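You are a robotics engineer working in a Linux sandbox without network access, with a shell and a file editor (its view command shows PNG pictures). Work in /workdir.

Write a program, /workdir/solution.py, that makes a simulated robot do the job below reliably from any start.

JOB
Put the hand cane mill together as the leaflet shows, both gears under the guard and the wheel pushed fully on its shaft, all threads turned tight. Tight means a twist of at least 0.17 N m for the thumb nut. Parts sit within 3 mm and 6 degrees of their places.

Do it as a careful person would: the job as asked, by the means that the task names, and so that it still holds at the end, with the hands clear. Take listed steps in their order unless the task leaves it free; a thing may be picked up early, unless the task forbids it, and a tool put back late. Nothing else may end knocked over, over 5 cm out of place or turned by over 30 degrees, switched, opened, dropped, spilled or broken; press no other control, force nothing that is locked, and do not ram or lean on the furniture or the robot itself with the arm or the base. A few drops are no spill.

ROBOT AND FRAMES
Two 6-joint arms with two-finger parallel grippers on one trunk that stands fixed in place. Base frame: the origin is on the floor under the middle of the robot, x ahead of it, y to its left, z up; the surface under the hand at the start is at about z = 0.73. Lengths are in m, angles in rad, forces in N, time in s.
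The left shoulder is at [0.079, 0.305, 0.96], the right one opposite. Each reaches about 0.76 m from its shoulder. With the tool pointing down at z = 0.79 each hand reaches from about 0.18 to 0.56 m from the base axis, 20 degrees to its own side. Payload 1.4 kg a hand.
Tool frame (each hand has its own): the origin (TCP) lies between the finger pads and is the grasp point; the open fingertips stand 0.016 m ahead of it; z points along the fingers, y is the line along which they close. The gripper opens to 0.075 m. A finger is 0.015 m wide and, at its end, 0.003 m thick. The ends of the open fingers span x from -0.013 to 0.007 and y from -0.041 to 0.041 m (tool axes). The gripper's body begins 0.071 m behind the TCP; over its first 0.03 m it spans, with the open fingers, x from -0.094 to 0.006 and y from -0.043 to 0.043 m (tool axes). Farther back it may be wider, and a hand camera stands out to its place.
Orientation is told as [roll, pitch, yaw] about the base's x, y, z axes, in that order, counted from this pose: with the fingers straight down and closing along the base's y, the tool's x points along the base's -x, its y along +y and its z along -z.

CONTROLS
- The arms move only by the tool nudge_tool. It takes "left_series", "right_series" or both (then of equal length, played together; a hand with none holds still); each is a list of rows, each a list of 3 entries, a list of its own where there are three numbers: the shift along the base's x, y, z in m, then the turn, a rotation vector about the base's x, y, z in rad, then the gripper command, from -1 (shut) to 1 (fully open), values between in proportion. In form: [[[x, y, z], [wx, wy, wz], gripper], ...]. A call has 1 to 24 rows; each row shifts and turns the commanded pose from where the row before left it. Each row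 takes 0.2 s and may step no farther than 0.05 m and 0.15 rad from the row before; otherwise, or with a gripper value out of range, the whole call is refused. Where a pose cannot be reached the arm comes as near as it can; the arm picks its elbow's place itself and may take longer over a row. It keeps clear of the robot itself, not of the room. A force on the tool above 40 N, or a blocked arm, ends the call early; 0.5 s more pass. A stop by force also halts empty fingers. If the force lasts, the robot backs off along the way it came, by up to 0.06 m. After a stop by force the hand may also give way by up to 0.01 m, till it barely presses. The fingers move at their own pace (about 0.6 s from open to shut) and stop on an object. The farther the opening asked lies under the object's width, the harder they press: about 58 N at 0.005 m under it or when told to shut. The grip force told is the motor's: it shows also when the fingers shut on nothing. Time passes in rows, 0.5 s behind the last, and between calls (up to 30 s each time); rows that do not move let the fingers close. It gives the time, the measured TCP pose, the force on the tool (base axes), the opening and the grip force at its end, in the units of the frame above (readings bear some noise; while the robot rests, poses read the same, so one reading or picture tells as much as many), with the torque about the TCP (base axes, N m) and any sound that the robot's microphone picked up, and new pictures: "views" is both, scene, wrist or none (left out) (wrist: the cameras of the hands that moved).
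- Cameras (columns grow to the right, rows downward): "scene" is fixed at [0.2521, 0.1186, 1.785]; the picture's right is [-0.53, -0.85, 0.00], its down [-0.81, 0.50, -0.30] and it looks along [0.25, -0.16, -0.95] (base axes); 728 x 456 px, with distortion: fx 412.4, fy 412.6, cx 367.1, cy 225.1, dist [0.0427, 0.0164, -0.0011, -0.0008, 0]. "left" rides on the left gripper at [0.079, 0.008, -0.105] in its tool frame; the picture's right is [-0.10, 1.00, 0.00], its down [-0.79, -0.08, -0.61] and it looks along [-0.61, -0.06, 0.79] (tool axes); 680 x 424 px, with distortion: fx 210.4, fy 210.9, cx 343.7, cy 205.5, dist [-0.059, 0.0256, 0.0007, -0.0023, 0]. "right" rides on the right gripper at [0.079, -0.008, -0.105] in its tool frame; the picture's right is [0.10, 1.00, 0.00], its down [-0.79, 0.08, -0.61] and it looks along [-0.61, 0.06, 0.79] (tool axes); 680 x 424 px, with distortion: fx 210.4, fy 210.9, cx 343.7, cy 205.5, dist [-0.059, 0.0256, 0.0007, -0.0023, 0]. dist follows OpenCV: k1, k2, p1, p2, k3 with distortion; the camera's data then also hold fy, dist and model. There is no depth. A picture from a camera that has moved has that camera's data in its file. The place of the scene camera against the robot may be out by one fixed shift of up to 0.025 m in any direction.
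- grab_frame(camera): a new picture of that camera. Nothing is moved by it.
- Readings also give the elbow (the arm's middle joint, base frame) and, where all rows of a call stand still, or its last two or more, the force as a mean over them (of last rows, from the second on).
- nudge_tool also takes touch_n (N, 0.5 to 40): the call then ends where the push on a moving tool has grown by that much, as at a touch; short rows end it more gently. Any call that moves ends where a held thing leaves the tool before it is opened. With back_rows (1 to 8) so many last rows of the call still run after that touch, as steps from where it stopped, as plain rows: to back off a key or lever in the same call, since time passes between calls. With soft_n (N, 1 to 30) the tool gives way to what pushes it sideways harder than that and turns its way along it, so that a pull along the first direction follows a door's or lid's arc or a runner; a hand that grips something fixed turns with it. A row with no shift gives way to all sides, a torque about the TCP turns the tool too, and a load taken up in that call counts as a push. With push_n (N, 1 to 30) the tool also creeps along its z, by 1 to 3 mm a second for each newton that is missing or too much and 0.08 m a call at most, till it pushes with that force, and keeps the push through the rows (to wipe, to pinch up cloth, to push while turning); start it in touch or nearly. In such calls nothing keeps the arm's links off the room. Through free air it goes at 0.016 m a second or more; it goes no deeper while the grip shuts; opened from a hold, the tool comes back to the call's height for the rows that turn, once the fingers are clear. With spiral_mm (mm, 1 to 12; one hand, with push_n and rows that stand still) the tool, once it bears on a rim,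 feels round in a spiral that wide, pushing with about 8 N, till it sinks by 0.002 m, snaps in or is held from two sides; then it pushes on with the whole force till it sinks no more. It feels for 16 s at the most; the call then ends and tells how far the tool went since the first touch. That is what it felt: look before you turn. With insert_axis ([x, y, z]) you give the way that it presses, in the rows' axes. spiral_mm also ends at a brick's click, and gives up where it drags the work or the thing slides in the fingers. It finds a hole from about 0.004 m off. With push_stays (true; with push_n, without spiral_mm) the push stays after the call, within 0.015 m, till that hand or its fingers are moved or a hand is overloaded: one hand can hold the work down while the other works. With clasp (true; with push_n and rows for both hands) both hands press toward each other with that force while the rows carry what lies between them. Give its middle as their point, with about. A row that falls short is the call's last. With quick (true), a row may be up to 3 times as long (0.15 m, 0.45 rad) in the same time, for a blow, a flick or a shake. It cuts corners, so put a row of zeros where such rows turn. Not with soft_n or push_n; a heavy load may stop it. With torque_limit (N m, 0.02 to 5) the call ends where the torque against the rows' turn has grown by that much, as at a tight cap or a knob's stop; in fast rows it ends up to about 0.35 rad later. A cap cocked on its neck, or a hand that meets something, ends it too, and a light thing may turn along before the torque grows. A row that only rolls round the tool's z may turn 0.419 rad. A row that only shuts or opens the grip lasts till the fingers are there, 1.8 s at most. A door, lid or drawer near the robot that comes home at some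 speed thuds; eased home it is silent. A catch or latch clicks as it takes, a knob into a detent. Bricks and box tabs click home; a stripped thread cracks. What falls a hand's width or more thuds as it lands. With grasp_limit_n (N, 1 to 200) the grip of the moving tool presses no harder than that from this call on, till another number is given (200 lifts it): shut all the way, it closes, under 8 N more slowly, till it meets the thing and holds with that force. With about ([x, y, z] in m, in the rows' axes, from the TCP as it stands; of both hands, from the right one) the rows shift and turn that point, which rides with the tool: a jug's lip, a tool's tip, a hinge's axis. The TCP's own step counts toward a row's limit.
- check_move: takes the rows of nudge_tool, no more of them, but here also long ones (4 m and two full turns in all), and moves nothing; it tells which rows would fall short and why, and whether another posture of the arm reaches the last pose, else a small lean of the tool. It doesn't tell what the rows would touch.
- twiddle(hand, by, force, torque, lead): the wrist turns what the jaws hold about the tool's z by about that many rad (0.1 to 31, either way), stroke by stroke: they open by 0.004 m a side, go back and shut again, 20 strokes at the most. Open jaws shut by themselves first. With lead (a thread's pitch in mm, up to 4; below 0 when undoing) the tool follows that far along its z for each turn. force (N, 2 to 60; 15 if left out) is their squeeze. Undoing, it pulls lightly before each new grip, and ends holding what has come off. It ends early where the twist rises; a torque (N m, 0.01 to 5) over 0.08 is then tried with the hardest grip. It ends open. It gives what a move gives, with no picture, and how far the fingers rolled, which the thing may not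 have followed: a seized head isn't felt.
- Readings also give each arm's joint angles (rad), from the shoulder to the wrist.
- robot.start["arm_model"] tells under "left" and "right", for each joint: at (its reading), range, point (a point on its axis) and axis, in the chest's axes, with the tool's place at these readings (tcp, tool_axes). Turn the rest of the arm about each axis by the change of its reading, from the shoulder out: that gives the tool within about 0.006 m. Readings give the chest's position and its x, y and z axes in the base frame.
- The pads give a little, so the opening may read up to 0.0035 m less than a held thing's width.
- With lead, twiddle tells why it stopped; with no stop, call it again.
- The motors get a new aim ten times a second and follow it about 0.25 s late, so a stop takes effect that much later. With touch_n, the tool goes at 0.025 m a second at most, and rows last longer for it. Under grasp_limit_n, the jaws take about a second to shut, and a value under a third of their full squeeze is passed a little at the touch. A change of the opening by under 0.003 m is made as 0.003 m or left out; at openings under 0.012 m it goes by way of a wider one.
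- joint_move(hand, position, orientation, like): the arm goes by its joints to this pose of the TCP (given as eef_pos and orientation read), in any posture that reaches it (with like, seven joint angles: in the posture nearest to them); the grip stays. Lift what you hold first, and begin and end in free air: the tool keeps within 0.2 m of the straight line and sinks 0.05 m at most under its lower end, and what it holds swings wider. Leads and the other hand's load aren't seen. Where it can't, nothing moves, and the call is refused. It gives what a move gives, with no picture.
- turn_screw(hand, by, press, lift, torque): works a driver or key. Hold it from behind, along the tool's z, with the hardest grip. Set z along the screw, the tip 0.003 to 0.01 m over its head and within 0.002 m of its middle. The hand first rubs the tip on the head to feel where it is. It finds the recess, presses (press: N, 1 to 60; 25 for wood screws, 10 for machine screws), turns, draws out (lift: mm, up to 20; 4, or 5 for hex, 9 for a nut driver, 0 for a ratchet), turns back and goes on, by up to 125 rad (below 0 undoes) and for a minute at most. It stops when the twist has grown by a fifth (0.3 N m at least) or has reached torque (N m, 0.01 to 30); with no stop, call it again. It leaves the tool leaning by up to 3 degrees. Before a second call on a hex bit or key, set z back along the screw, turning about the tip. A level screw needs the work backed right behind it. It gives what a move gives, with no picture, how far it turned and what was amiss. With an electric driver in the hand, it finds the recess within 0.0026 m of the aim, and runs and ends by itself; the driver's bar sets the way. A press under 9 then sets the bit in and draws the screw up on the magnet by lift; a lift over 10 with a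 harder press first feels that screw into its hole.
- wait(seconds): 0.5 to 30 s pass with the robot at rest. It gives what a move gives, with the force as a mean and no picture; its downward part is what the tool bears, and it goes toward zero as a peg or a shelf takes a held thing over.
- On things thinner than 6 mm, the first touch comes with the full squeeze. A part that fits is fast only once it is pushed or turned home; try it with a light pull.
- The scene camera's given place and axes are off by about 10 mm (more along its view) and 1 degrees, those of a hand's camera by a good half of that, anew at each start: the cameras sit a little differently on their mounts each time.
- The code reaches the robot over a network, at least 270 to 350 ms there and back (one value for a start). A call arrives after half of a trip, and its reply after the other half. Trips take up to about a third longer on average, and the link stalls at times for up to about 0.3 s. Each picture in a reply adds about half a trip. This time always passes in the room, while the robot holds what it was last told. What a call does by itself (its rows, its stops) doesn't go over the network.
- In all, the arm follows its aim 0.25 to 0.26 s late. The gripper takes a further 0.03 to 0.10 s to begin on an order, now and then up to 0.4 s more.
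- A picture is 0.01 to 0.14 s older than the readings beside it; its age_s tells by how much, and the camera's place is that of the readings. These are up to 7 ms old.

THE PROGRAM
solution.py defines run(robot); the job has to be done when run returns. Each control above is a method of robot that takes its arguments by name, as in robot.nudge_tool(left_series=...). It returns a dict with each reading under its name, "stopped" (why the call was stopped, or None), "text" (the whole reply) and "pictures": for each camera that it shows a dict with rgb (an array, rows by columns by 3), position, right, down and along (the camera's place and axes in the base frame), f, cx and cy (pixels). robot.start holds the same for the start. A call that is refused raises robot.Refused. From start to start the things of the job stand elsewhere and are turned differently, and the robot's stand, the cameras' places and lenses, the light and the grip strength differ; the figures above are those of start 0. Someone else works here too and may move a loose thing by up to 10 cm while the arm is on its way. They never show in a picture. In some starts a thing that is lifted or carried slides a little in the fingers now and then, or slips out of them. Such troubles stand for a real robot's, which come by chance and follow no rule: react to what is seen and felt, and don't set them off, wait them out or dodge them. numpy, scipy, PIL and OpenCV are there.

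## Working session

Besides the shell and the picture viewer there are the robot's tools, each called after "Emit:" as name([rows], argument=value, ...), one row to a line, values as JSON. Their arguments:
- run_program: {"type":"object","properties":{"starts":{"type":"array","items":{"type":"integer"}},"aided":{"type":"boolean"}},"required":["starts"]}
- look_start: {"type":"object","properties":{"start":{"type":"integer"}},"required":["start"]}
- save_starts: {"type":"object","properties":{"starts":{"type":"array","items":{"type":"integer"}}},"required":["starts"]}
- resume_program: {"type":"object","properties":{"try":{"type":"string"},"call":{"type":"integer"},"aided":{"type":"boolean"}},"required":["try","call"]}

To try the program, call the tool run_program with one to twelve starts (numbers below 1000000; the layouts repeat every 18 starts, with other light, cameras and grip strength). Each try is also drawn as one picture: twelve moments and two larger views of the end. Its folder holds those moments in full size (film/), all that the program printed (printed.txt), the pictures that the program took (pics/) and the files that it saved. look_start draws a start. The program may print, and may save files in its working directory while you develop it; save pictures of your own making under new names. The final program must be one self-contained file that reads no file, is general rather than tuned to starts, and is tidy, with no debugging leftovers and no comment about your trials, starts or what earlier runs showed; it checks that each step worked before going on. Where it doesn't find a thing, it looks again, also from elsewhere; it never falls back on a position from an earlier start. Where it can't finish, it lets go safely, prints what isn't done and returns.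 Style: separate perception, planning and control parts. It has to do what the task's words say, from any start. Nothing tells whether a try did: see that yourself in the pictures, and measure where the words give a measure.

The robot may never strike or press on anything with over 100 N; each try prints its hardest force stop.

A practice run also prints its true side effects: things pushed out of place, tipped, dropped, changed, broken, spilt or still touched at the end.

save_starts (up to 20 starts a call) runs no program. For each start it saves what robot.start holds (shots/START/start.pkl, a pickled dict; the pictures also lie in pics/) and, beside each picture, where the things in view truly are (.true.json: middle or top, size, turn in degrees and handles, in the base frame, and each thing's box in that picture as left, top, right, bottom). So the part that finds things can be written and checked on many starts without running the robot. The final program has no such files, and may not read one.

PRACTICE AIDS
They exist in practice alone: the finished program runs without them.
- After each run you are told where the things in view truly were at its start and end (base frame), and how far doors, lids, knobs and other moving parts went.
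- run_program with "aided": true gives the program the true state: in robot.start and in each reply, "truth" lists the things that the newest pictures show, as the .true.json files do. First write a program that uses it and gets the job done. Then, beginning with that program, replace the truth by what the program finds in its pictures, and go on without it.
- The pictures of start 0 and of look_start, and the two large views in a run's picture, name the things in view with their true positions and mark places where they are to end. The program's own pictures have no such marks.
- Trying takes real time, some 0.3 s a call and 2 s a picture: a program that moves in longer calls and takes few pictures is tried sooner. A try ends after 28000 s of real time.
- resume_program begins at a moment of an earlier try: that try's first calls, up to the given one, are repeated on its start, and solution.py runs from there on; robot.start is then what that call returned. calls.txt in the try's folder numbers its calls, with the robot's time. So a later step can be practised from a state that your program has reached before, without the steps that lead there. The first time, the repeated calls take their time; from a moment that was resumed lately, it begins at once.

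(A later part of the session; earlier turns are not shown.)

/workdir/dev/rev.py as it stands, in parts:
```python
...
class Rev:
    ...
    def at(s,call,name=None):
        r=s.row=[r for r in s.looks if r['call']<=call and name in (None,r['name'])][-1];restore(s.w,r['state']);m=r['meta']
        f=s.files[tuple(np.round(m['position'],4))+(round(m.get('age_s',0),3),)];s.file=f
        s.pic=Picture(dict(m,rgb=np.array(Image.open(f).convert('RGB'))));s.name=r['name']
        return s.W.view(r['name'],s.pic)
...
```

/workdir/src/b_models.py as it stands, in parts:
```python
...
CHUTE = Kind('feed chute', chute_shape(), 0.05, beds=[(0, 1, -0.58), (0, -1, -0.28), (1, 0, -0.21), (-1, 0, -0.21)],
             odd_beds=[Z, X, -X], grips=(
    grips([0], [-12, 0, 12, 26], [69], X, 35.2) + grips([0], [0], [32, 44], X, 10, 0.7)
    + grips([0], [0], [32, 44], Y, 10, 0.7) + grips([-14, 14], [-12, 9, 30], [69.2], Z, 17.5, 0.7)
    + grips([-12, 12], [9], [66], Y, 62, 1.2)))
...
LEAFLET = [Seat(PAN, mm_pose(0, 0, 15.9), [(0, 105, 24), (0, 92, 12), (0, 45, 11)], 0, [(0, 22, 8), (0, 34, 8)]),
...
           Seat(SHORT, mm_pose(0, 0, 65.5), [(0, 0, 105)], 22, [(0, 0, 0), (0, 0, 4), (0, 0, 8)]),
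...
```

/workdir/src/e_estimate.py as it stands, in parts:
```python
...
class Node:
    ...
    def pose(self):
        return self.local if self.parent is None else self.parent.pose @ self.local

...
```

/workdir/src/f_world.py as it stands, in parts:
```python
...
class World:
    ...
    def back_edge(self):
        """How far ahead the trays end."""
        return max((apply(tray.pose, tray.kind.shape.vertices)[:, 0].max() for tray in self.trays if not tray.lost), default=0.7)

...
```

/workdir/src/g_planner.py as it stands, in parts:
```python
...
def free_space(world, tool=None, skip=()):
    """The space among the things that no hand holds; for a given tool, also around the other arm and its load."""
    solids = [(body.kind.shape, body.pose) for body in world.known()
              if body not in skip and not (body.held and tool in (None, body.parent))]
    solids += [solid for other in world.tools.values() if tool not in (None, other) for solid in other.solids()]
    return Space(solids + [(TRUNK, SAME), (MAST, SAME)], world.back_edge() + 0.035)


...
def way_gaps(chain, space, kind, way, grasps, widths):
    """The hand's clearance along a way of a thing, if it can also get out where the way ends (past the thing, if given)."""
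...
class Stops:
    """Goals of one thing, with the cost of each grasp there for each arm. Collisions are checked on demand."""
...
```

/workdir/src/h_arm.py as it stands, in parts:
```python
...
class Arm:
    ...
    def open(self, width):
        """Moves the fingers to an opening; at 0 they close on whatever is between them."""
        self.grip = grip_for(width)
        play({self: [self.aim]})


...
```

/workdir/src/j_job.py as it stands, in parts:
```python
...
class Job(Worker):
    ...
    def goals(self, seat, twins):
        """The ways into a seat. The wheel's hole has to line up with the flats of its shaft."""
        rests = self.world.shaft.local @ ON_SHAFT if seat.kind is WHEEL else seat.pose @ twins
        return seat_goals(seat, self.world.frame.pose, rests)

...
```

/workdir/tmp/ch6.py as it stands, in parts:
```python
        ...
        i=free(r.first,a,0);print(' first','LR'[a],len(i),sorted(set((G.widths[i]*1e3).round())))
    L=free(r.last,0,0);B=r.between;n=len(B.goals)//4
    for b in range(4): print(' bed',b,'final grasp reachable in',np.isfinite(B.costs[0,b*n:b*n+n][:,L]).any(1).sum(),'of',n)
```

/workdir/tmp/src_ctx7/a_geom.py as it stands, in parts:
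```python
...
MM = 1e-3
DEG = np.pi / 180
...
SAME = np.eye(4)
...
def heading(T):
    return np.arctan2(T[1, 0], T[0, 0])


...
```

```bash
cd /workdir && cat src/h_arm.py; cat dev/rev.py
```

```text
# ======================================================================================
# Control: moving the arms
# ======================================================================================
class Trouble(Exception):
    """A step did not go as planned."""


def grip_for(opening):
    return float(np.clip(2 * opening / FULL_OPENING - 1, -1, 1))


def play(aims, **options):
    """Plays joint aims, one a row, for one arm or both; raises Trouble if the robot stops short."""
    first = next(iter(aims))
    for i in range(0, len(aims[first]), 24):
        series = {}
        for arm, rows in aims.items():
            poses = arm.chain.tool(np.array([arm.aim] + list(rows[i:i + 24])))
            series[arm.side + '_series'] = [[(B[:3, 3] - A[:3, 3]).tolist(), rotvec(B[:3, :3] @ A[:3, :3].T).tolist(),
                                             arm.grip] for A, B in zip(poses, poses[1:])]
            arm.aim = rows[i:i + 24][-1]
        reply = first.call('nudge_tool', **series, **options)
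        if reply['stopped'] or 'now the measured' in reply['text'] or 'out of reach' in reply['text']:
            for arm in aims:
                if 'left the tool' in (reply['stopped'] or ''):
                    arm.dropped, arm.tool.load = True, 0.0
                else:
                    arm.blocked = bool(reply['stopped'])
                arm.restart()
            raise Trouble(f'a move ended early ({reply["stopped"] or "out of reach"})')


class Arm:
    """Drives one soft arm to true poses. Its aim leads them by what it gives under its load and by a learnt trim."""
    STIFFNESS = np.array([450, 450, 450, 14, 14, 14.0])
    MOST_TRIM = np.array([2, 2.5, 3.5, 4, 4, 4]) * DEG

    def __init__(self, robot, world, side):
        self.robot, self.world, self.side = robot, world, side
        self.tool = world.tools[side]
        self.chain = self.tool.chain
        self.reply, self.grip, self.held_width, self.leeway = robot.start, 1.0, 0.0, np.zeros(3)
        self.dropped = self.blocked = False
        self.restart()

    @property
    def load(self):
        return self.world.load_of(self.tool)

    @property
    def force(self):
        return np.array(self.reply[self.side + '_ft_force'])

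    @property
    def emptied(self):
        """Whether the load has slipped out of the fingers."""
        return bool(self.load) and (self.dropped or self.tool.opening < min(self.held_width / 2, MM if self.load.lost else 1))

    def restart(self):
        """Goes on from where the arm is, after the robot itself has moved or stopped it."""
        self.trim = np.zeros(6)
        self.aim = self.aim_for(self.tool.posture)

    def call(self, control, **arguments):
        try:
            self.reply = getattr(self.robot, control)(**arguments)
        except self.robot.Refused as refusal:
            self.restart()
            raise Trouble(f'the robot refused: {refusal}')
        self.world.follow(self.reply)
        return self.reply

    def aim_for(self, posture):
        self.goal = q = self.tool.reading_for(posture)
        sag = (self.chain.gravity(q, self.tool.load) - self.chain.gravity(q, 0)) / self.STIFFNESS if self.tool.load else 0
        return q - sag + self.trim

    def timing(self, path, pace):
        """When, in rows of at most pace metres, each posture of a path is reached."""
        poses = self.chain.tool(path)
        turn = norm((poses[1:, :3, :3] - poses[:-1, :3, :3]).reshape(-1, 9)) / 2 ** 0.5
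        length = np.maximum(norm(np.diff(poses[:, :3, 3], axis=0)) / pace, turn / min(0.13, 8 * pace))
        return np.r_[0, np.cumsum(length + 1e-9)]

    @staticmethod
    def rows(path, time):
        """The path, cut into rows that begin and end gently."""
        share = np.ones(int(time[-1]) + (3 if time[-1] > 1.5 else 1))
        share[[0, -1]] = 0.35
        return list(np.array([np.interp(np.cumsum(share) / share.sum() * time[-1], time, q) for q in path.T]).T)

    def move(self, stretches, pace, **options):
        """Moves through stretches of true postures, slowing down between them."""
        aims = [self.aim]
        for stretch in stretches:
            path = aims[-1:] + [self.aim_for(q) for q in stretch]
            path = np.vstack(path[:1] + [posture_line(a, b, 0.02)[1:] for a, b in zip(path, path[1:])])
            aims += self.rows(path, self.timing(path, pace))
        play({self: aims[1:] + aims[-1:]}, **options)

    def postures(self, poses):
        postures = self.chain.solve(np.array(poses))
        least = np.minimum(self.chain.room(self.tool.posture) - 2 * DEG, 1 * DEG)
        if (self.chain.room(postures) < least).any() or abs(np.diff(postures, axis=0)).max(initial=0) > 0.7:
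            raise Trouble(f'the {self.side} arm cannot reach there')
        return postures

    def glide(self, poses, pace=0.012, **options):
        """Moves the tool along straight lines through the poses."""
        path = []
        for A, B in zip([self.tool.pose] + list(poses), poses):
            step = step_between(A, B)
            count = int(max(norm(step[:3]) / 0.015, norm(step[3:]) / 0.08)) + 1
            path += [blend(A, B, k / count) for k in range(1, count + 1)]
        self.move([self.postures(path)], pace, **options)

    def travel(self, T):
        """Goes to a tool pose by a way that is clear of everything known."""
        goal, body = self.chain.solve(T), self.load
        load = apply(body.local, body.kind.shape.skin(8)) if body else np.zeros((0, 3))
        path = self.chain.room(goal).min() > 0 and find_path(
            self.chain, free_space(self.world, self.tool), self.tool.posture, goal, self.tool.opening, load)
        if not path:
            raise Trouble(f'the {self.side} arm finds no free way')
        self.trim = np.zeros(6)
        self.move([[q] for q in path[1:]], 0.03)
        if norm(self.lag()) > 12 * MM and norm(self.force) < 7:
            self.restart()
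            self.move([[goal]], 0.03)
        self.check_lag()

    def park(self):
        if norm(self.tool.posture - self.tool.home) > 0.15:
            self.travel(self.chain.tool(self.tool.home))

    def lag(self):
        """The shift by which the tool has fallen short of its last goal."""
        goal, now = self.chain.tool(np.array([self.goal, self.tool.q]))
        return goal[:3, 3] - now[:3, 3]

    def check_lag(self):
        """After a move through free air the arm has to be near its goal."""
        if norm(self.lag()) > 22 * MM or norm(step_between(*self.chain.tool(np.array([self.goal, self.tool.q])))[3:]) > 6 * DEG:
            self.blocked = True
            raise Trouble(f'the {self.side} arm has not got where it was sent')

    def learn(self, gain):
        """Trims the aim by a share of what the last move, made through free air, has fallen short."""
        self.check_lag()
        self.trim = np.clip(self.trim + gain * (self.goal - self.tool.q), -self.MOST_TRIM, self.MOST_TRIM)
        self.goal = self.goal + gain * (self.tool.q - self.goal)

    def miss(self, T, point=(0, 0, 0)):
        """How far a point of the tool is from where it would be at T, with a little added for the turn."""
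        return norm(apply(T, point) - apply(self.tool.pose, point)) + 0.03 * norm(step_between(T, self.tool.pose)[3:])

    def settle(self, T, back, tolerance, point=(0, 0, 0), tries=4):
        """Comes to a pose in free air. Each try ends with the same short approach, so friction acts alike in each."""
        self.leeway = np.zeros(3)
        for _ in range(tries):
            if self.miss(T, point) < tolerance:
                break
            self.move([[q] for q in self.postures([shifted(T, d * MM * back) for d in (5, 3, 1, 0)])], 0.008)
            self.learn(0.9 if self.miss(T, point) > 2 * MM else 0.6)

    def advance(self, start, direction, distance, step, firmness):
        """Goes along a line from start, in steps, till it is held back by firmness; gives how far it got.

        It gives way to a push from the side, as the soft arm would else wedge what it holds against a wall.
        """
        for gone in np.linspace(0, distance, int(np.ceil(distance / step)) + 1)[1:]:
            for _ in range(4):
                self.glide([shifted(start, gone * direction + self.leeway)], pace=0.005)
                push = self.force - self.force @ direction * direction
                self.leeway = self.leeway + 1.5 * MM * ramp(norm(push), 2.5, 10) * unit(push)
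                held_back = self.lag() @ direction > firmness or norm(self.force) > 24
                if not held_back or norm(push) < 4.5:
                    break
            if held_back:
                break
        return (self.tool.pose - start)[:3, 3] @ direction

    def back_out(self, direction, distance):
        """Draws the tool back gently. Tells whether it has come free."""
        self.relax()
        return self.advance(self.tool.pose, direction, max(distance, MM), 6 * MM, 9 * MM) > distance - 9 * MM

    def relax(self):
        """Stops pressing on whatever the tool touches."""
        self.leeway = np.zeros(3)
        self.move([[self.tool.posture]], 0.01)

    def open(self, width):
        """Moves the fingers to an opening; at 0 they close on whatever is between them."""
        self.grip = grip_for(width)
        play({self: [self.aim]})


def glide_together(arms, grasps, way, pace=0.01):
    """Moves a thing that both hands hold, at the grasps, through a way of close poses."""
    paths = [np.array([arm.aim] + [arm.aim_for(q) for q in arm.postures(way @ grasp)]) for arm, grasp in zip(arms, grasps)]
    time = np.r_[0, np.cumsum(np.max([np.diff(arm.timing(path, pace)) for arm, path in zip(arms, paths)], axis=0))]
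    play({arm: arm.rows(path, time) for arm, path in zip(arms, paths)})
"""Review helpers: rebuild the worker's state at a logged look."""
exec(open('/workdir/dev/load.py').read())
_w=open('/workdir/dev/wrap.py').read()
exec(_w[_w.index('def state(w)'):_w.index('def checkpoint')])
from PIL import Image
class Fake:
    def __init__(s,start): s.start=start
class Rev:
    def __init__(s,run):
        s.dir=sorted(glob.glob(f'/workdir/runs/{run}*'))[0];s.L=pickle.load(open(s.dir+'/log.pkl','rb'));s.w=Job(Fake(s.L['start']));s.W=s.w.world
        s.looks=[r for r in s.L['rows'] if r['kind']=='look'];s.moves=[r for r in s.L['rows'] if r['kind']!='look']
        s.files={}
        if run[:3]<'020':
            for r in s.looks: r['state']['old']=1
        for f in glob.glob(s.dir+'/pics/*.json'):
            if 'true' not in f: s.files[tuple(np.round(json.load(open(f))['position'],4))+(round(json.load(open(f)).get('age_s',0),3),)]=f[:-4]+'png'
    def at(s,call,name=None):
        r=s.row=[r for r in s.looks if r['call']<=call and name in (None,r['name'])][-1];restore(s.w,r['state']);m=r['meta']
        f=s.files[tuple(np.round(m['position'],4))+(round(m.get('age_s',0),3),)];s.file=f
        s.pic=Picture(dict(m,rgb=np.array(Image.open(f).convert('RGB'))));s.name=r['name']
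        return s.W.view(r['name'],s.pic)
    def show(s,call,body=None,size=(170,120),z=4,only=True,raw=False):
        v=s.at(call)
        if body is None: return draw(v,1.5)
        b=s.W.bodies[body] if isinstance(body,int) else body
        u=v.picture.project(apply(inv(v.camera)@b.pose,b.kind.shape.middle) if isinstance(b,Body) else apply(inv(v.camera),b));u=np.array([679,423])-u if v.picture.width==680 else u
        x0=int(np.clip(u[0]-size[0]/2,0,v.picture.width-size[0]));y0=int(np.clip(u[1]-size[1]/2,0,v.picture.height-size[1]))
        return draw(v._replace(solids=[]) if raw else v,z,(x0,y0,x0+size[0],y0+size[1]))
    def rel(s,call):
        """Parts near the frame: estimate and truth of the middle in the frame's axes."""
        s.at(call);T=s.row['truth'];F=s.W.frame;f=[t for t in T if t['name']=='cane mill frame'][0];TF=flat_pose(*f['centre'][:2],TABLE,f['yaw']*DEG)
        for i,b in enumerate(s.W.bodies[3:],3):
            e=apply(inv(F.pose)@b.pose,b.kind.shape.middle)
            c=[t for t in T if KINDS.get(t['name']) is b.kind]
            if c and norm(e[:2])<.15:
                t=min(c,key=lambda t:norm(t['centre']-apply(b.pose,b.kind.shape.middle)));L=inv(F.pose)@b.pose
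                print(s.row['call'],b.kind.name,i,'est',e*1e3,'z',L[:3,2],'yaw %.1f'%(heading(L)/DEG),'| true',apply(inv(TF),t['centre'])*1e3,'yaw',t['yaw']-f['yaw'],'tilt',t['tilt'])
```

```bash
cd /workdir && sed -n 290,352p src/g_planner.py; cat > tmp/ch6b.py <<'EOF'
exec(open('/workdir/dev/rev.py').read())
R=Rev('022_start6');w=R.w;W=R.W
seat=LEAFLET[12]
for call in map(int,sys.argv[1:]):
    R.at(call);body=W.bodies[10]
    print(call,'frame',W.frame.pose[:3,3]*1e3,heading(W.frame.pose)/DEG, 'lost',[i for i,b in enumerate(W.bodies) if b.lost],'back',W.back_edge())
    space=free_space(W,skip=[body]);goals=w.goals(seat,SAME[None]);S=Stops(w.arms,space,CHUTE,goals);G=S.grasps
    for a in (0,1):
        i=np.flatnonzero(np.isfinite(S.costs[a,0]))
        g=way_gaps(w.arms[a].chain,S.spaces[a],CHUTE,goals[0].way,G.poses[i],G.widths[i]) if len(i) else np.zeros(0)
        print(' ','LR'[a],len(i),(g>.8*MM).sum(),np.sort(g)[::-1][:5]*1e3)
EOF
python tmp/ch6b.py 1095 1100 1109 1150 1206 1296; grep -n "CHECKPOINT" runs/022_start6*/log.txt | tail -5
```

```text
        gap[left] = np.minimum(gap[left], space.hand_gap(tools, openings[left]))
        if k in (0, len(way) - 1):
            gap[left] = np.minimum(gap[left], space.arm_gap(chain, chain.solve(tools)) - 6 * MM)
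    space, shut_in = space.plus([(kind.shape, way[-1])] if kind else []), gap > 0
    for directions in (np.tile(way_back(way), (len(ends), 1)), -ends[:, :3, 2]):
        left = np.flatnonzero(shut_in)
        for distance in (0.032, 0.02, 0.01):
            left = left[space.hand_gap(shifted(ends[left], distance * directions[left]), openings[left], False) > 0.5 * MM]
        shut_in[left] = False
    return np.where(shut_in, -1, gap)


def way_back(way):
    return unit(way[-2, :3, 3] - way[-1, :3, 3])


def blindness(space, shape, T, grasps):
    """The share of a thing at T that other things hide from the hand's camera, for each grasp."""
    eyes = apply(T @ grasps, [EYE])[:, 0]
    return np.mean([first_hits([(solid, shifted(P, -point)) for solid, P in space.solids], unit(eyes - point))[0]
                    < norm(eyes - point) for point in apply(T, some_of(shape.marks[:, :3], 6))], axis=0)


# A goal is a way of a thing to where it is let go. If it is a seat, rest is where the thing belongs in the frame and
# mouth is its pose as it meets the seat.
Goal = namedtuple('Goal', 'way cost rest release mouth lean', defaults=[0.0, None, None, None, np.pi])
Leg = namedtuple('Leg', 'arm grasp width goal slanted', defaults=[False])


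def seat_goals(seat, frame, rests):
    lead = np.array(seat.lead) * MM
    return [Goal(frame @ polyline(shifted(rest, release), lead - release), 0.5 * k, rest, release,
                 frame @ shifted(rest, (seat.depth + 4) * MM * unit(lead[-1])), seat.lean * DEG)
            for rest in rests for k, release in enumerate(np.array(seat.release) * MM)]


def table_goals(kind, spots):
    """Ways to set a thing down; those on which it would stand tall and tippy cost more."""
    goals = []
    for bed in kind.beds:
        corners = apply(bed, kind.shape.vertices)
        feet = corners[corners[:, 2] < 0.3 * MM, :2]
        tippy = ramp(corners[:, 2].max() / (np.ptp(feet, axis=0).min() + MM), 2, 6)
        goals += [Goal(line(shifted(T, spot), 0.035 * Z), 0.7 * tippy)
                  for spot in spots for T in resting_turns(kind, [bed], 30 * DEG)]
    return goals


def hanging_goals(kind, local, opening, spots):
    """Ways to put a held thing down on whichever corner comes lowest. The lower its middle ends, the better."""
    tools = pose(R=ATTITUDES[::7])
    poses, hand = tools @ local, apply(tools, hand_points(ajar(opening), True))
    origins = apply(poses, [kind.shape.middle])[:, 0]
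    heights = origins[:, 2] - np.minimum(apply(poses, kind.shape.vertices)[..., 2].min(1), hand[..., 2].min(1) - 3 * MM)
    return [Goal(line(shifted(T, spot - origin + height * Z), 0.035 * Z), 40 * height)
            for spot in spots for T, origin, height in zip(poses, origins, heights)]


class Stops:
    """Goals of one thing, with the cost of each grasp there for each arm. Collisions are checked on demand."""

    def __init__(self, arms, space, kind, goals, added=0.0):
        self.arms, self.kind, self.goals, self.grasps = arms, kind, goals, Grasps.of(kind)
1095 frame [343.21 -46.93 730.41] -41.27681914461843 lost [] back 0.7674569706652784
  L 154 11 [15.48 14.82 11.79 11.28 11.23]
  R 145 0 [-0.67 -0.78 -0.93 -1.39 -1.51]
1100 frame [343.25 -46.96 730.41] -41.276789199898595 lost [] back 0.7674482740834997
  L 154 11 [15.52 14.86 11.84 11.29 11.24]
  R 145 0 [-0.64 -0.78 -0.89 -1.38 -1.54]
1109 frame [343.19 -47.   730.41] -41.26156396563922 lost [] back 0.7675021729825244
  L 154 11 [15.42 14.76 11.74 11.29 11.23]
  R 145 0 [-0.64 -0.77 -0.91 -1.38 -1.54]
1150 frame [343.24 -46.97 730.42] -41.271982728478385 lost [10] back 0.7674501923061064
  L 154 11 [15.53 14.87 11.84 11.29 11.23]
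  R 145 0 [-0.64 -0.77 -0.88 -1.38 -1.54]
1206 frame [343.24 -46.93 730.41] -41.303685482903816 lost [] back 0.7673825365549077
  L 154 11 [15.63 14.97 11.95 11.27 11.24]
  R 145 0 [-0.59 -0.76 -0.96 -1.36 -1.54]
1296 frame [343.23 -47.   730.43] -41.312565417020195 lost [] back 0.7676505131166907
  L 154 11 [15.65 14.98 11.96 11.27 11.23]
  R 145 0 [-0.59 -0.76 -0.97 -1.36 -1.54]
1183:787  CHECKPOINT 10 call 787 t 1256 cpu 214
1394:980  CHECKPOINT 11 call 980 t 1935 cpu 232
1532:1100  CHECKPOINT 12 call 1100 t 2246 cpu 244
2342:1637  CHECKPOINT fail call 1637 t 2988 cpu 417
2379:1666  CHECKPOINT end call 1666 t 3019 cpu 418
```

```bash
cd /workdir && sed -i 's/^    L=free(r.last,0,0);/    L=free(r.last,0,0);print(" L",L,G.family[L],G.poses[L,:3,2].round(2),G.widths[L]);/' tmp/ch6.py && python tmp/ch6.py 1206 1296; sed -n 1532,1700p runs/022_start6*/log.txt | grep -v "^ *[0-9]* *\(look\|glide\|move\)" | cut -c1-170 | grep -v "  look" | head -70
```

```text
1206 [339.24 111.27 732.9 ] up [-0.97  0.    0.23] low -1.9692767754986296
 cost inf 6.461349964141846 first finite [63 25] checked ok [40 10] last [57 80] [0 0]
 first L 54 [np.float64(10.0), np.float64(18.0), np.float64(62.0)]
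 first R 18 [np.float64(18.0), np.float64(62.0)]
 L [ 26  27  28 142 143 144 145 260 261 262 380] [ 26  27  28 142 143 144 145 260 261 262 380] [[ 0.   -0.31 -0.95]
 [ 0.   -0.21 -0.98]
 [ 0.   -0.1  -0.99]
 [ 0.   -0.31 -0.95]
 [ 0.   -0.21 -0.98]
 [ 0.   -0.1  -0.99]
 [ 0.   -0.   -1.  ]
 [ 0.   -0.21 -0.98]
 [ 0.   -0.1  -0.99]
 [ 0.   -0.   -1.  ]
 [ 0.   -0.   -1.  ]] [0.04 0.04 0.04 0.04 0.04 0.04 0.04 0.04 0.04 0.04 0.04]
 bed 0 final grasp reachable in 0 of 432
 bed 1 final grasp reachable in 0 of 432
 bed 2 final grasp reachable in 0 of 432
 bed 3 final grasp reachable in 0 of 432
1296 [ 304.69 -462.42  734.3 ] up [-0.99 -0.02  0.16] low -3.9451193796111728
 cost inf 5.506482124328613 first finite [ 0 86] checked ok [ 0 48] last [57 80] [0 0]
 first L 0 []
 first R 85 [np.float64(18.0), np.float64(62.0)]
 L [ 26  27  28 142 143 144 145 260 261 262 380] [ 26  27  28 142 143 144 145 260 261 262 380] [[ 0.   -0.31 -0.95]
 [ 0.   -0.21 -0.98]
 [ 0.   -0.1  -0.99]
 [ 0.   -0.31 -0.95]
 [ 0.   -0.21 -0.98]
 [ 0.   -0.1  -0.99]
 [ 0.   -0.   -1.  ]
 [ 0.   -0.21 -0.98]
 [ 0.   -0.1  -0.99]
 [ 0.   -0.   -1.  ]
 [ 0.   -0.   -1.  ]] [0.04 0.04 0.04 0.04 0.04 0.04 0.04 0.04 0.04 0.04 0.04]
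 bed 0 final grasp reachable in 0 of 432
 bed 1 final grasp reachable in 0 of 432
 bed 2 final grasp reachable in 0 of 432
 bed 3 final grasp reachable in 0 of 432
1100  CHECKPOINT 12 call 1100 t 2246 cpu 244
1100  install feed chute
1100   fetch feed_chute10 feed chute 
1100    route  inf
1100    route  inf
1100    TROUBLE fetch there is no way to bring the feed chute to its seat
1100   recover 
1100   locate feed_chute10
1100    search feed_chute10  [729.6 -18.3 750. ] 0.33
1100     -> fit 0.60/89[726.2 -18.6 743.4] fit 0.59/88[729.2 -18.2 741.5] fit 0.54/85[724.6 -19.8 742.3]
1100    inspect [726.2 -18.6 743.4] 0.1445
1101      > r 1 p [288.6 -30.4 927.1] lag [-1.   0.3 -0.5] [-0.3  0.1 -0.5] F [0.7 0.2 0.7] w 75.0
1102      > r 24 p [625.7 -19.  847.4] lag [0.1 0.4 0. ] [ 0.  -0.3 -0.2] F [ 2.9  2.2 -0.9] w 75.0
1103    search feed_chute10  [726.2 -18.6 743.4] 0.12
1103     -> fit 0.72/137[729.2 -18.3 741.6] fit 0.72/136[729.6 -18.2 741.2] fit 0.66/148[719.6 -21.  752. ]
1103    adopt feed_chute10 fit 0.72/137
1103    inspect [729.2 -18.3 741.6] 0.0917 
1105      > r 27 p [ 273.5 -433.9  971.9] lag [-1.3  1.   0.1] [ 0.2  0.2 -0.5] F [ 2.1 -0.9  0.5] w 75.0
1106      > l 1 p [243.6 434.3 977.8] lag [ 0.2  0.4 -0. ] [ 0.1  0.2 -0.1] F [0.8 1.  0.9] w 75.0
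1108      > l 33 p [657.4   6.2 794. ] lag [1.5 1.  0.2] [ 0.  -0.7 -0.1] F [ 0.2 -0.2 -0.1] w 75.0
1109    search feed_chute10  [731.  -19.7 740.2] 0.025
1109     -> fit 0.73/134[731.6 -20.3 739.7] fit 0.73/135[731.6 -20.3 739.7] fit 0.72/121[732.1 -20.9 738.9]
1109    adopt feed_chute10 fit 0.73/134
1109   fetch feed_chute10 feed chute 
1109    route  inf
1109    route  inf
1109    pick feed_chute10 right w36 g[-17.3 -17.   69.7] z[55 83 -8] slanted 
1111      > l 34 p [243.7 435.8 977.8] lag [-0.2 -1.1  0.2] [-0.1  0.4  0.3] F [ 1.7  1.5 -0.1] w 75.0
1111     close_on feed_chute10 right w36 g[-17.3 -17.   69.7] z[55 83 -8] slanted
1112       > r 1 p [ 273.3 -433.3  971.9] lag [-1.1  0.3  0.1] [ 0.2  0.2 -0.5] F [-0.2 -0.8  0.2] w 50.0
1114       > r 25 p [691.7 -72.3 786.4] lag [ 0.8  1.4 -0.8] [ 0.1 -0.2  0.2] F [-3.1 -0.8  1.1] w 50.0
1116       > r 5 p [691.6 -69.  789.2] lag [-1.1 -0.1 -2.1] [-0.   0.3 -0.2] F [-3.7 -1.6  1.7] w 50.0
1117       > r 5 p [689.1 -68.7 787.3] lag [ 1.4 -0.4 -0.1] [ 0.1  0.3 -0.3] F [-3.7 -1.8  1.1] w 50.0
1118       > r 5 p [705.8 -61.  777.3] lag [-0.5 -0.6 -1.3] [ 0.1  0.2 -0. ] F [-3.3 -1.7  1.3] w 50.0
1120       > r 3 p [718.8 -54.9 767.4] lag [-0.3  0.6 -1.1] [ 0.2  0.2 -0. ] F [-5.1 -2.2  1. ] w 50.0
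1122       > r 5 p [720.6 -53.1 766.1] lag [-0.9 -0.4 -0.9] [ 0.2 -0.1  0.1] F [-4.3 -2.9  1.6] w 50.0
1123       > r 5 p [719.7 -54.6 765.1] lag [0.1 1.  0.2] [-0.  0. -0.] F [-5.6 -2.7  1.4] w 50.0
1124       > r 5 p [719.8 -54.4 764.9] lag [-0.   0.7  0.4] [-0.  0. -0.] F [-5.7 -2.7  0.9] w 50.0
1125      MOVED feed chute [729. -19. 743.] [728. -15. 748.] tilt 70
1125       > r 1 p [726.3 -49.8 775.2] lag [ -6.5  -4.1 -10.3] [-1.7  2.1 -0.2] F [-0.6 -0.2  4.4] w 20.0
1126      > r 9 p [727.1 -46.6 790.3] lag [-1.5 -2.8 -2.8] [-0.9  0.4 -0.1] F [-4.2 -1.4  1.3] w 17.3
1127      > r 6 p [722.1 -50.5 805.5] lag [3.4 1.1 8.8] [ 0.5 -1.2  0.4] F [ 4.6  1.6 -1.7] w 17.0
1127   deliver right feed chute 
1127    set_down right 
1128     MOVED feed chute [730. -20. 769.] [342. 256. 818.] tilt 55
1128      > r 20 p [356.2 247.1 867.9] lag [-0.7  0.9  2.3] [0.3 0.  0.2] F [ 1.4  3.1 -1.5] w 17.0
1129     MOVED feed chute [342. 256. 818.] [341. 255. 793.] tilt 55
1129      > r 6 p [355.  245.9 840.9] lag [0.5 2.  0.3] [ 0.5 -0.2  0.2] F [-1.4 -1.9  0.5] w 17.0
1130      > r 5 p [355.1 246.8 841.8] lag [ 0.4  1.1 -0.6] [ 0.3 -0.1  0.3] F [-0.2 -0.1  0.2] w 17.0
1131      > r 5 p [355.5 246.4 841.5] lag [-0.   1.5 -0.3] [ 0.4 -0.   0.2] F [-0.1 -0.6  0.9] w 17.0
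1132      > r 5 p [355.8 247.6 841.4] lag [-0.3  0.3 -0.2] [ 0.1 -0.  -0.2] F [-0.3  0.6 -0.2] w 17.0
1133      > r 2 p [356.  247.4 837.2] lag [-0.5  0.5  0.6] [ 0.2 -0.1 -0.1] F [-0.8 -0.1  0.3] w 17.0
1134      > r 2 p [355.2 247.2 833.7] lag [0.3 0.8 0.6] [ 0.2 -0.1 -0.1] F [-0.5 -0.3  0.2] w 17.0
1135      > r 2 p [355.4 247.5 829.8] lag [0.1 0.5 1.1] [ 0.3 -0.  -0.1] F [-0.6 -1.6 -0.3] w 17.0
1136      > r 2 p [355.6 247.8 827.6] lag [-0.1  0.2 -0. ] [ 0.1 -0.  -0.2] F [0.4 1.7 0.7] w 17.0
1137      > r 2 p [355.9 247.3 824.2] lag [-0.4  0.6 -0.1] [ 0.1 -0.  -0. ] F [0.  0.8 0.2] w 17.0
1138      > r 2 p [355.3 247.3 820.8] lag [ 0.2  0.6 -0.1] [ 0.1 -0.1 -0.1] F [-0.8 -0.4  0.1] w 17.0
1139      > r 2 p [355.4 247.  816.8] lag [0.1 1.  0.5] [ 0.1 -0.1 -0.1] F [-0.9  0.3 -0.4] w 17.0
1140      > r 2 p [355.6 247.3 813.4] lag [-0.1  0.7  0.4] [ 0.1 -0.1 -0.1] F [-0.1  0.   0.9] w 17.0
1141      > r 2 p [355.7 246.8 810. ] lag [-0.2  1.2  0.4] [ 0.1 -0.1 -0.1] F [-0.9  0.5  0.3] w 17.0
1142      > r 2 p [355.9 247.  806.6] lag [-0.4  1.   0.4] [ 0.3 -0.  -0. ] F [ 0.  -0.6 -0.1] w 17.0
1143      > r 2 p [356.2 247.4 803.8] lag [-0.7  0.5 -0.2] [ 0.1 -0.  -0. ] F [-0.3 -0.4 -0.4] w 17.0
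1144      > r 2 p [356.5 249.1 802.7] lag [-1.  -1.2 -2.6] [-0.3  0.2 -0. ] F [-0.1 -0.3  2.6] w 17.0
1144     let_go right
1145       > r 2 p [357.  249.2 803.3] lag [-0.6 -0.  -0.7] [-0.1  0.1  0.1] F [1.4 2.3 2.7] w 17.0
1145      withdraw right [   0.    0. 1000.]
1146       MOVED feed chute [344. 259. 755.] [350. 258. 743.] tilt 77
1146        > r 1 p [357.  249.3 803.2] lag [-0.6 -0.2 -0.6] [-0.2  0.1 -0. ] F [0.1 1.6 1.2] w 31.0
1147        > r 7 p [357.8 250.7 839.6] lag [-0.8 -1.6  3.7] [-0.2  0.1 -0.2] F [ 0.3  0.4 -1.8] w 31.0
1148   locate feed_chute10
```

```bash
cd /workdir && cat src/b_models.py
```

```text
# ======================================================================================
# Models of the kit, of the robot and of the job (millimetres)
# ======================================================================================
NONE, BLUE, BRASS, RED, YELLOW, BLACK, STEEL, WOOD, WHITE = range(9)
TRAY_FLOOR = 6 * MM
FRAME_BASE = 15.9 * MM
HALF_TURNS = {name: turns(axis, np.pi) for name, axis in zip('xyz', (X, Y, Z))}


def frame_shape():
    """The rollers lie along x, the wheel goes at +x, the guard at -x and the chute at -y."""
    base = np.vstack([box(-100 + i, 100 - i, -85 + i, 85 - i, 4.7 + j, 15.9 - j)
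                      for i, j in ((0, 2), (0.15, 1.23), (0.59, 0.59), (1.23, 0.15), (2, 0))])
    side = [block(45.2, 61.1, 15.5, 33.1, 15.9, 137.2, 1.4, 4.4), block(45.2, 61.1, -33.1, -15.5, 15.9, 137.2, 1.4, 4.4),
            box(45.2, 61.1, -15.5, 15.5, 15.9, 42.1), box(-30.1, 30.1, 51.7, 55.8, 15.9, 21.9)]
    side += [np.array([[x, k * y, z] for x in (49.1, 57.2) for y, z in ((33.1, 15.9), (60, 15.9), (33.1, 85.2))])
             for k in (1, -1)]
    rest = [box(-12.1, 12.1, -83.2, -59, 15.9, 34), block(-83.7, -64, -27.4, 27.4, 15.9, 29.4, 1.9, 6),
            box(-94.4, -90.9, -31, 31, 15.9, 26)]
    studs = [lathe([(3, 137.2), (3, 159)], at=(k * 53.1, k * 24, 0), sides=16) for k in (1, -1)]
    return Shape(painted(BLUE, [base] + side + [turned(v, np.pi) for v in side] + rest) + painted(STEEL, studs),
                 [box(-5.3, 5.3, -76.4, -65.8, 15.9, 34)])


def bearing_shape(height, grooves):
    h = height / 2
    solids = [box(-8.44, 8.44, -14.85, 14.85, -h, h), box(8.44, 11.28, -19.87, 19.87, -h, h),
              box(-11.28, -8.44, -19.87, 19.87, -h, h)]
    groove = lathe([(7.57, -11.28), (7.57, 11.28)], axis=0, at=(0, 0, h), arc=(np.pi, 2 * np.pi))
    return Shape(painted(BRASS, solids), [groove, turned(groove, np.pi, X)][:grooves])


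def roller_shape(long):
    steel = [lathe([(22.7, -40), (22.7, 40)], axis=0, sides=32), lathe([(6.95, -68.5), (6.95, -40)], axis=0),
             lathe([(6.95, 40), (6.95, 68)], axis=0)]
    if long:
        steel.append(lathe([(7, 68), (7, 92), (5, 95)], axis=0, sides=6))
    return Shape(painted(STEEL, steel) + [(lathe([(24.5, -77.7), (24.5, -68.5)], axis=0, sides=32), BLACK)])


def plate_shape():
    return Shape(painted(BLUE, [box(-63.1, 63.1, -33, 33, 0, 7.8), box(-23.3, 23.3, -5.45, 5.45, 7.8, 22.2)]),
                 [lathe([(3.7, 0), (3.7, 7.8)], at=(k * 53.1, k * 24, 0), sides=16) for k in (1, -1)])


def nut_shape():
    return Shape(painted(RED, [lathe([(7.9, 0), (7.9, 11)]), lathe([(12.35, 11), (12.35, 26.3)])]),
                 [lathe([(3.1, 0), (3.1, 26.3)], sides=16)])


def guard_shape():
    walls = [box(-11, -8, -31, 31, 0, 129), box(-8, 11, -31, -28, 0, 129), box(-8, 11, 28, 31, 0, 129),
             box(-8, 11, -28, 28, 126, 129)]
    return Shape(painted(YELLOW, walls) + [(lathe([(5.8, 129), (5.8, 143.6)], at=(-2.4, 0, 0)), BLACK)])


def chute_shape():
    return Shape(painted(STEEL, [box(-5, 5, -5, 5, 0, 60.5), box(-17.6, 17.6, -22, 40, 60.5, 62.7),
                                 box(-17.6, -15.6, -22, 40, 62.7, 78), box(15.6, 17.6, -22, 40, 62.7, 78)]))


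def wheel_shape():
    a = np.arange(16) * np.pi / 8
    section = np.c_[56.2 + 5.85 * np.cos(a), 0 * a, 5.85 + 5.85 * np.sin(a)]
    rim = [turned(np.vstack([section, turned(section, 10 * DEG)]), i * 10 * DEG) for i in range(36)]
    spokes = [turned(lathe([(4, 10.5), (4, 56.2)], axis=0, at=(0, 0, 5.85), sides=16), i * 60 * DEG) for i in range(6)]
    handle = lathe([(7.7, 10.3), (9, 51.7), (6, 58.1)], at=(52.1, 0, 0))
    return Shape(painted(RED, rim + spokes + [lathe([(12.5, 0), (12.5, 24)])]) + [(handle, WOOD)],
                 [lathe([(7.1, 0), (7.1, 24)], sides=6)])


def tray_shape(roller_x, stands):
    wood, cuts = [], []
    for x in (roller_x - 53.1, roller_x + 53.1):
        wood += [box(x - 4.8, x + 4.8, -49, -21, 6, 29), box(x - 4.8, x + 4.8, -49, -43, 29, 37.7),
                 box(x - 4.8, x + 4.8, -27, -21, 29, 37.7)]
    if stands:
        wood += [box(85.5, 110.5, -52.7, -27.7, 6, 21.7), box(66.8, 82.5, 68.6, 123.4, 6, 17.8),
                 box(54, 56.7, 64.2, 127.8, 6, 15.8)]
        cuts = [box(92.5, 103.5, -45.7, -34.7, 6, 21.7)]
    return Shape(painted(WHITE, basin(150, 165.1, 11.2, 4, 6, 13.1)) + painted(WOOD, wood), cuts, step=2.5)


Grip = namedtuple('Grip', 'centre axis width cost')


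def grips(xs, ys, zs, axis, width, cost=0.0):
    """Places where the fingers can close along axis, on a grid of centres."""
    return [Grip(np.array(c, float) * MM, axis, width * MM, cost) for c in itertools.product(xs, ys, zs)]


def round_grips(centres, spin, width, cost=0.0):
    """Places where the fingers can close on a round body from any side."""
    across = X if spin[0] == 0 else Y
    return [Grip(np.array(c, float) * MM, turns(spin, a) @ across, width * MM, cost)
            for c in centres for a in np.arange(0, 180, 15) * DEG]


class Kind:
    """What is known of one kind of thing: its shape, mass, grips, symmetries and the sides it can lie on."""

    def __init__(self, name, shape, mass=0.0, grips=(), twins=(), spin=None, beds=(), odd_beds=()):
        self.name, self.shape, self.mass, self.grips, self.spin = name, shape, mass, grips, spin
        self.twins = pose(R=np.array([np.eye(3)] + [HALF_TURNS[axis] for axis in twins]))
        if spin is not None:
            self.twins = pose(R=turns(spin, np.arange(24) * 15 * DEG))
        self.beds = [self._lying_on(down) for down in beds]
        self.every_bed = self.beds + [self._lying_on(down) for down in odd_beds]
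        self.paint = shape.paints[0]

    def _lying_on(self, down):
        """The pose on the plane z = 0, with the middle over the origin, on the face that looks most nearly down."""
        faces = ConvexHull(self.shape.vertices).equations
        face = faces[np.argmax(faces[:, :3] @ np.asarray(down, float))]
        R = aligning(face[:3], -Z)
        return pose(np.r_[-(R @ self.shape.middle)[:2], -face[3]], R)


def bearing_kind(name, height, grooves, twins, beds):
    levels = np.linspace(5 - height / 2, height / 2 - 5, 3 if height < 30 else 5)
    places = (grips([0], [0], levels, X, 22.6) + grips([0], [-9, 9], levels, X, 22.6, 0.3)
              + grips([0], [0], levels, Y, 39.7, 1.5) + grips([0], [-11, 11], [0], Z, height, 1.0))
    return Kind(name, bearing_shape(height, grooves), height * 0.005, places, twins, beds=beds)


def roller_kind(name, long):
    places = round_grips([(0, 0, 0), (-7, 0, 0)], X, 45) + round_grips([(7, 0, 0), (-14, 0, 0)], X, 45, 0.5)
    return Kind(name, roller_shape(long), 0.5, places, spin=X, odd_beds=[(0.02, 0, -1)])


FRAME = Kind('frame', frame_shape(), 2.2, odd_beds=[-Z], grips=(
    grips([-53.1, 53.1], [-24.3, 24.3], [112], X, 16) + grips([-53.1, 53.1], [-24.3, 24.3], [112], Y, 17.6)))
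HALF = bearing_kind('half bearing', 23.6, 1, 'z', [-Z, Z, X, Y])
DOUBLE = bearing_kind('double bearing', 45.7, 2, 'xyz', [-Z, X, Y])
SHORT = roller_kind('short roller', False)
LONG = roller_kind('long roller', True)
PAN = Kind('juice pan', Shape(painted(STEEL, basin(42.2, 49.5, 8, 1.3, 2.5, 19.4, 3.3))), 0.1, twins='z', beds=[-Z, Z],
           grips=grips([-41.3, 41.3], [-32, -16, 0, 16, 32], [12, 15], X, 2) + grips([0], [-48.6, 48.6], [12, 15], Y, 2))
PLATE = Kind('top plate', plate_shape(), 0.6, twins='z', beds=[-Z], odd_beds=[(0, 0.46, 0.89)], grips=(
    grips([-8, 0, 8], [0], [18.5, 20, 21.5], Y, 10.9) + grips([-20, 0, 20], [0], [6], Y, 66, 1.0)))
NUT = Kind('thumb nut', nut_shape(), 0.01, spin=Z, beds=[-Z, Z], odd_beds=[(1, 0, -0.4)], grips=(
    round_grips([(0, 0, 18)], Z, 24.7) + grips([0], [0], [13], Z, 26.3, 1.0)))
GUARD = Kind('gear guard', guard_shape(), 0.1, beds=[-Z, -X, X, Y, -Y], grips=(
    round_grips([(-2.4, 0, 137.5), (-2.4, 0, 140)], Z, 11.6) + grips([0], [0], [70, 100, 120], Y, 62, 0.3)
    + grips([0], [-26, 26], [70, 100, 122], X, 22, 0.6)))
CHUTE = Kind('feed chute', chute_shape(), 0.05, beds=[(0, 1, -0.58), (0, -1, -0.28), (1, 0, -0.21), (-1, 0, -0.21)],
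             odd_beds=[Z, X, -X], grips=(
    grips([0], [-12, 0, 12, 26], [69], X, 35.2) + grips([0], [0], [32, 44], X, 10, 0.7)
    + grips([0], [0], [32, 44], Y, 10, 0.7) + grips([-14, 14], [-12, 9, 30], [69.2], Z, 17.5, 0.7)
    + grips([-12, 12], [9], [66], Y, 62, 1.2)))
WHEEL = Kind('hand wheel', wheel_shape(), 0.25, beds=[-Z], odd_beds=[(-0.4, 0, 0.9)], grips=(
    round_grips([(0, 0, 18), (0, 0, 20.5)], Z, 25) + round_grips([(52.1, 0, 45)], Z, 17.6, 2.5)))
LEFT_TRAY = Kind('left tray', tray_shape(-40.2, True), odd_beds=[-Z])
RIGHT_TRAY = Kind('right tray', tray_shape(-15, False), odd_beds=[-Z])

# The trays' compartments: where the parts are looked for first.
KIT = {LEFT_TRAY: [(HALF, mm_pose(100, -113.5, 17.9)), (DOUBLE, mm_pose(35, -113.5, 28.9)),
                   (HALF, mm_pose(-30, -113.5, 17.9, HALF_TURNS['x'])), (NUT, mm_pose(-95, -113.5, 6)),
                   (SHORT, mm_pose(-40.2, -35, 36.3)), (PAN, mm_pose(-65, 80, 6)), (GUARD, mm_pose(71, 96, 6)),
                   (CHUTE, mm_pose(98, -40.2, 6))],
       RIGHT_TRAY: [(HALF, mm_pose(-100, -113.5, 17.9)), (DOUBLE, mm_pose(-35, -113.5, 28.9)),
                    (HALF, mm_pose(30, -113.5, 17.9, HALF_TURNS['x'])), (NUT, mm_pose(94.5, -113.5, 6)),
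                    (LONG, mm_pose(-15, -35, 36.3, turns(X, 22 * DEG))),
                    (PLATE, mm_pose(84, 80, 6, turns(Z, 90 * DEG))), (WHEEL, mm_pose(-58, 85, 6, turns(Z, 150 * DEG)))]}

# The hand, in the tool's frame. A finger is given by its sections: z, front x, back x, inner y, outer y.
FINGER_SECTIONS = [(8.6, 9.2, -1.9, -1.2, 1.3), (-16.1, 8.6, -24.8, -0.6, 6.0), (-39.1, 8.9, -43.5, 0, 16.0),
                   (-52.4, 8.6, -66.4, 0, 21.3), (-58.1, 9.1, -88.5, 0, 22.5), (-64.8, 9.1, -88.5, 0, 22.5)]
PAD = np.array([0, 0, 6]) * MM
FINGERTIP = np.array([2, 0, 15]) * MM
EYE = np.array([79, 0, -105]) * MM
FULL_OPENING = 0.075


def finger_shape(side, sections):
    rings = [box(back, front, side * inner, side * outer, z, z)[::2] for z, front, back, inner, outer in sections]
    return Shape(painted(BLACK, [np.vstack(pair) for pair in zip(rings, rings[1:])]))


FINGERS = [finger_shape(side, FINGER_SECTIONS) for side in (1, -1)]
FINGER_BLADES = [finger_shape(side, FINGER_SECTIONS[:4]) for side in (1, -1)]
FINGER_HULLS = [finger_shape(side, [(15, 7, -3, 0, 3), (8.6, 9.2, -10.4, 0, 3.3)]
                             + [(z, front, max(1.16 * z - 20.4, -88.5), 0, outer) for z, front, _, _, outer in FINGER_SECTIONS[1:]])
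                for side in (1, -1)]
PALM = Shape(painted(BLACK, [box(-93, 6, -43, 43, -90, -71), box(-90, 9, -30, 30, -71, -59),
                             box(-92, -72, -20, 20, -112, -90), lathe([(29, -90), (29, -195)], at=(-44, 0, 0), sides=16)]))
CAMERA_STALK = Shape(painted(BLACK, [box(-16, 80, -12, 12, -138, -120), box(66, 106, -26, 26, -138, -96)]))
ARM_LINKS = [Shape(painted(WHITE, [lathe([(50, -45), (50, 310)], sides=8)])),
             Shape(painted(WHITE, [lathe([(62, -45), (62, 60), (42, 250)], sides=8)])),
             Shape(painted(BLACK, [lathe([(37, -42), (37, 42)], axis=1, sides=8), box(-90, -20, -33, 33, 0, 108)]))]
TRUNK = Shape(painted(BLACK, [box(0, 178, -560, 560, 790, 912)]
                      + [lathe([(85, 912), (85, 990)], at=(60, y, 0), sides=8) for y in (-305, 305)]))
MAST = Shape(painted(BLACK, [box(-60, 70, -60, 60, 912, 1400)]))


def hand_solids(tool, opening, fingers=FINGERS):
    return [(shape, tool @ pose(Y * side * opening / 2)) for shape, side in zip(fingers, (1, -1))] + [(PALM, tool)]


# The leaflet: each part's seat in the frame. A part comes in by way of lead, meets the seat's mouth depth before it is
# home, and is let go at one of the offsets in release (the first is best), as the fingers do not fit everywhere.
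# The hand may lean by lean degrees at most. A nut stands proud of its seat until it is screwed down.
Seat = namedtuple('Seat', 'kind pose lead depth release lean proud', defaults=[[(0, 0, 0)], 180, 0])
UP_SIDE_DOWN = HALF_TURNS['x']
ON_SHAFT = mm_pose(68, 0, 0, np.c_[Y, Z, X]) @ pose(R=turns(Z, np.arange(6) * 60 * DEG))
THREAD_PITCH, NUT_TORQUE = 1.0, 0.28
SLIDES = [(0, 0, 0), (0, 0, 6), (0, 0, 12), (0, 0, 18)]
LEAFLET = [Seat(PAN, mm_pose(0, 0, 15.9), [(0, 105, 24), (0, 92, 12), (0, 45, 11)], 0, [(0, 22, 8), (0, 34, 8)]),
           Seat(HALF, mm_pose(53.1, 0, 53.9), [(0, 0, 112)], 95.1, SLIDES, lean=52),
           Seat(HALF, mm_pose(-53.1, 0, 53.9), [(0, 0, 112)], 95.1, SLIDES, lean=52),
           Seat(SHORT, mm_pose(0, 0, 65.5), [(0, 0, 105)], 22, [(0, 0, 0), (0, 0, 4), (0, 0, 8)]),
           Seat(DOUBLE, mm_pose(53.1, 0, 88.8), [(0, 0, 88)], 71.2, SLIDES[:2], lean=52),
           Seat(DOUBLE, mm_pose(-53.1, 0, 88.8), [(0, 0, 88)], 71.2, SLIDES[:2], lean=52),
           Seat(LONG, mm_pose(0, 0, 111.5), [(0, 0, 60)], 22),
           Seat(HALF, mm_pose(53.1, 0, 123.7, UP_SIDE_DOWN), [(0, 0, 42)], 25.3, [(0, 0, 12), (0, 0, 15)]),
           Seat(HALF, mm_pose(-53.1, 0, 123.7, UP_SIDE_DOWN), [(0, 0, 42)], 25.3, [(0, 0, 12), (0, 0, 15)]),
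           Seat(PLATE, mm_pose(0, 0, 137.2), [(0, 0, 38)], 21.8),
           Seat(NUT, mm_pose(53.1, 24, 145), [(0, 0, 30)], 14, lean=2, proud=6),
           Seat(NUT, mm_pose(-53.1, -24, 145), [(0, 0, 30)], 14, lean=2, proud=6),
           Seat(CHUTE, mm_pose(0, -71.1, 15.9), [(0, -22, 32), (0, 0, 24)], 18.1),
           Seat(GUARD, mm_pose(-77.8, 0, 15.9), [(-34, 0, 22), (0, 0, 19)], 13.5),
           Seat(WHEEL, mm_pose(68, 0, 111.5, turns(Y, 90 * DEG)), [(42, 0, 0)], 27)]
```

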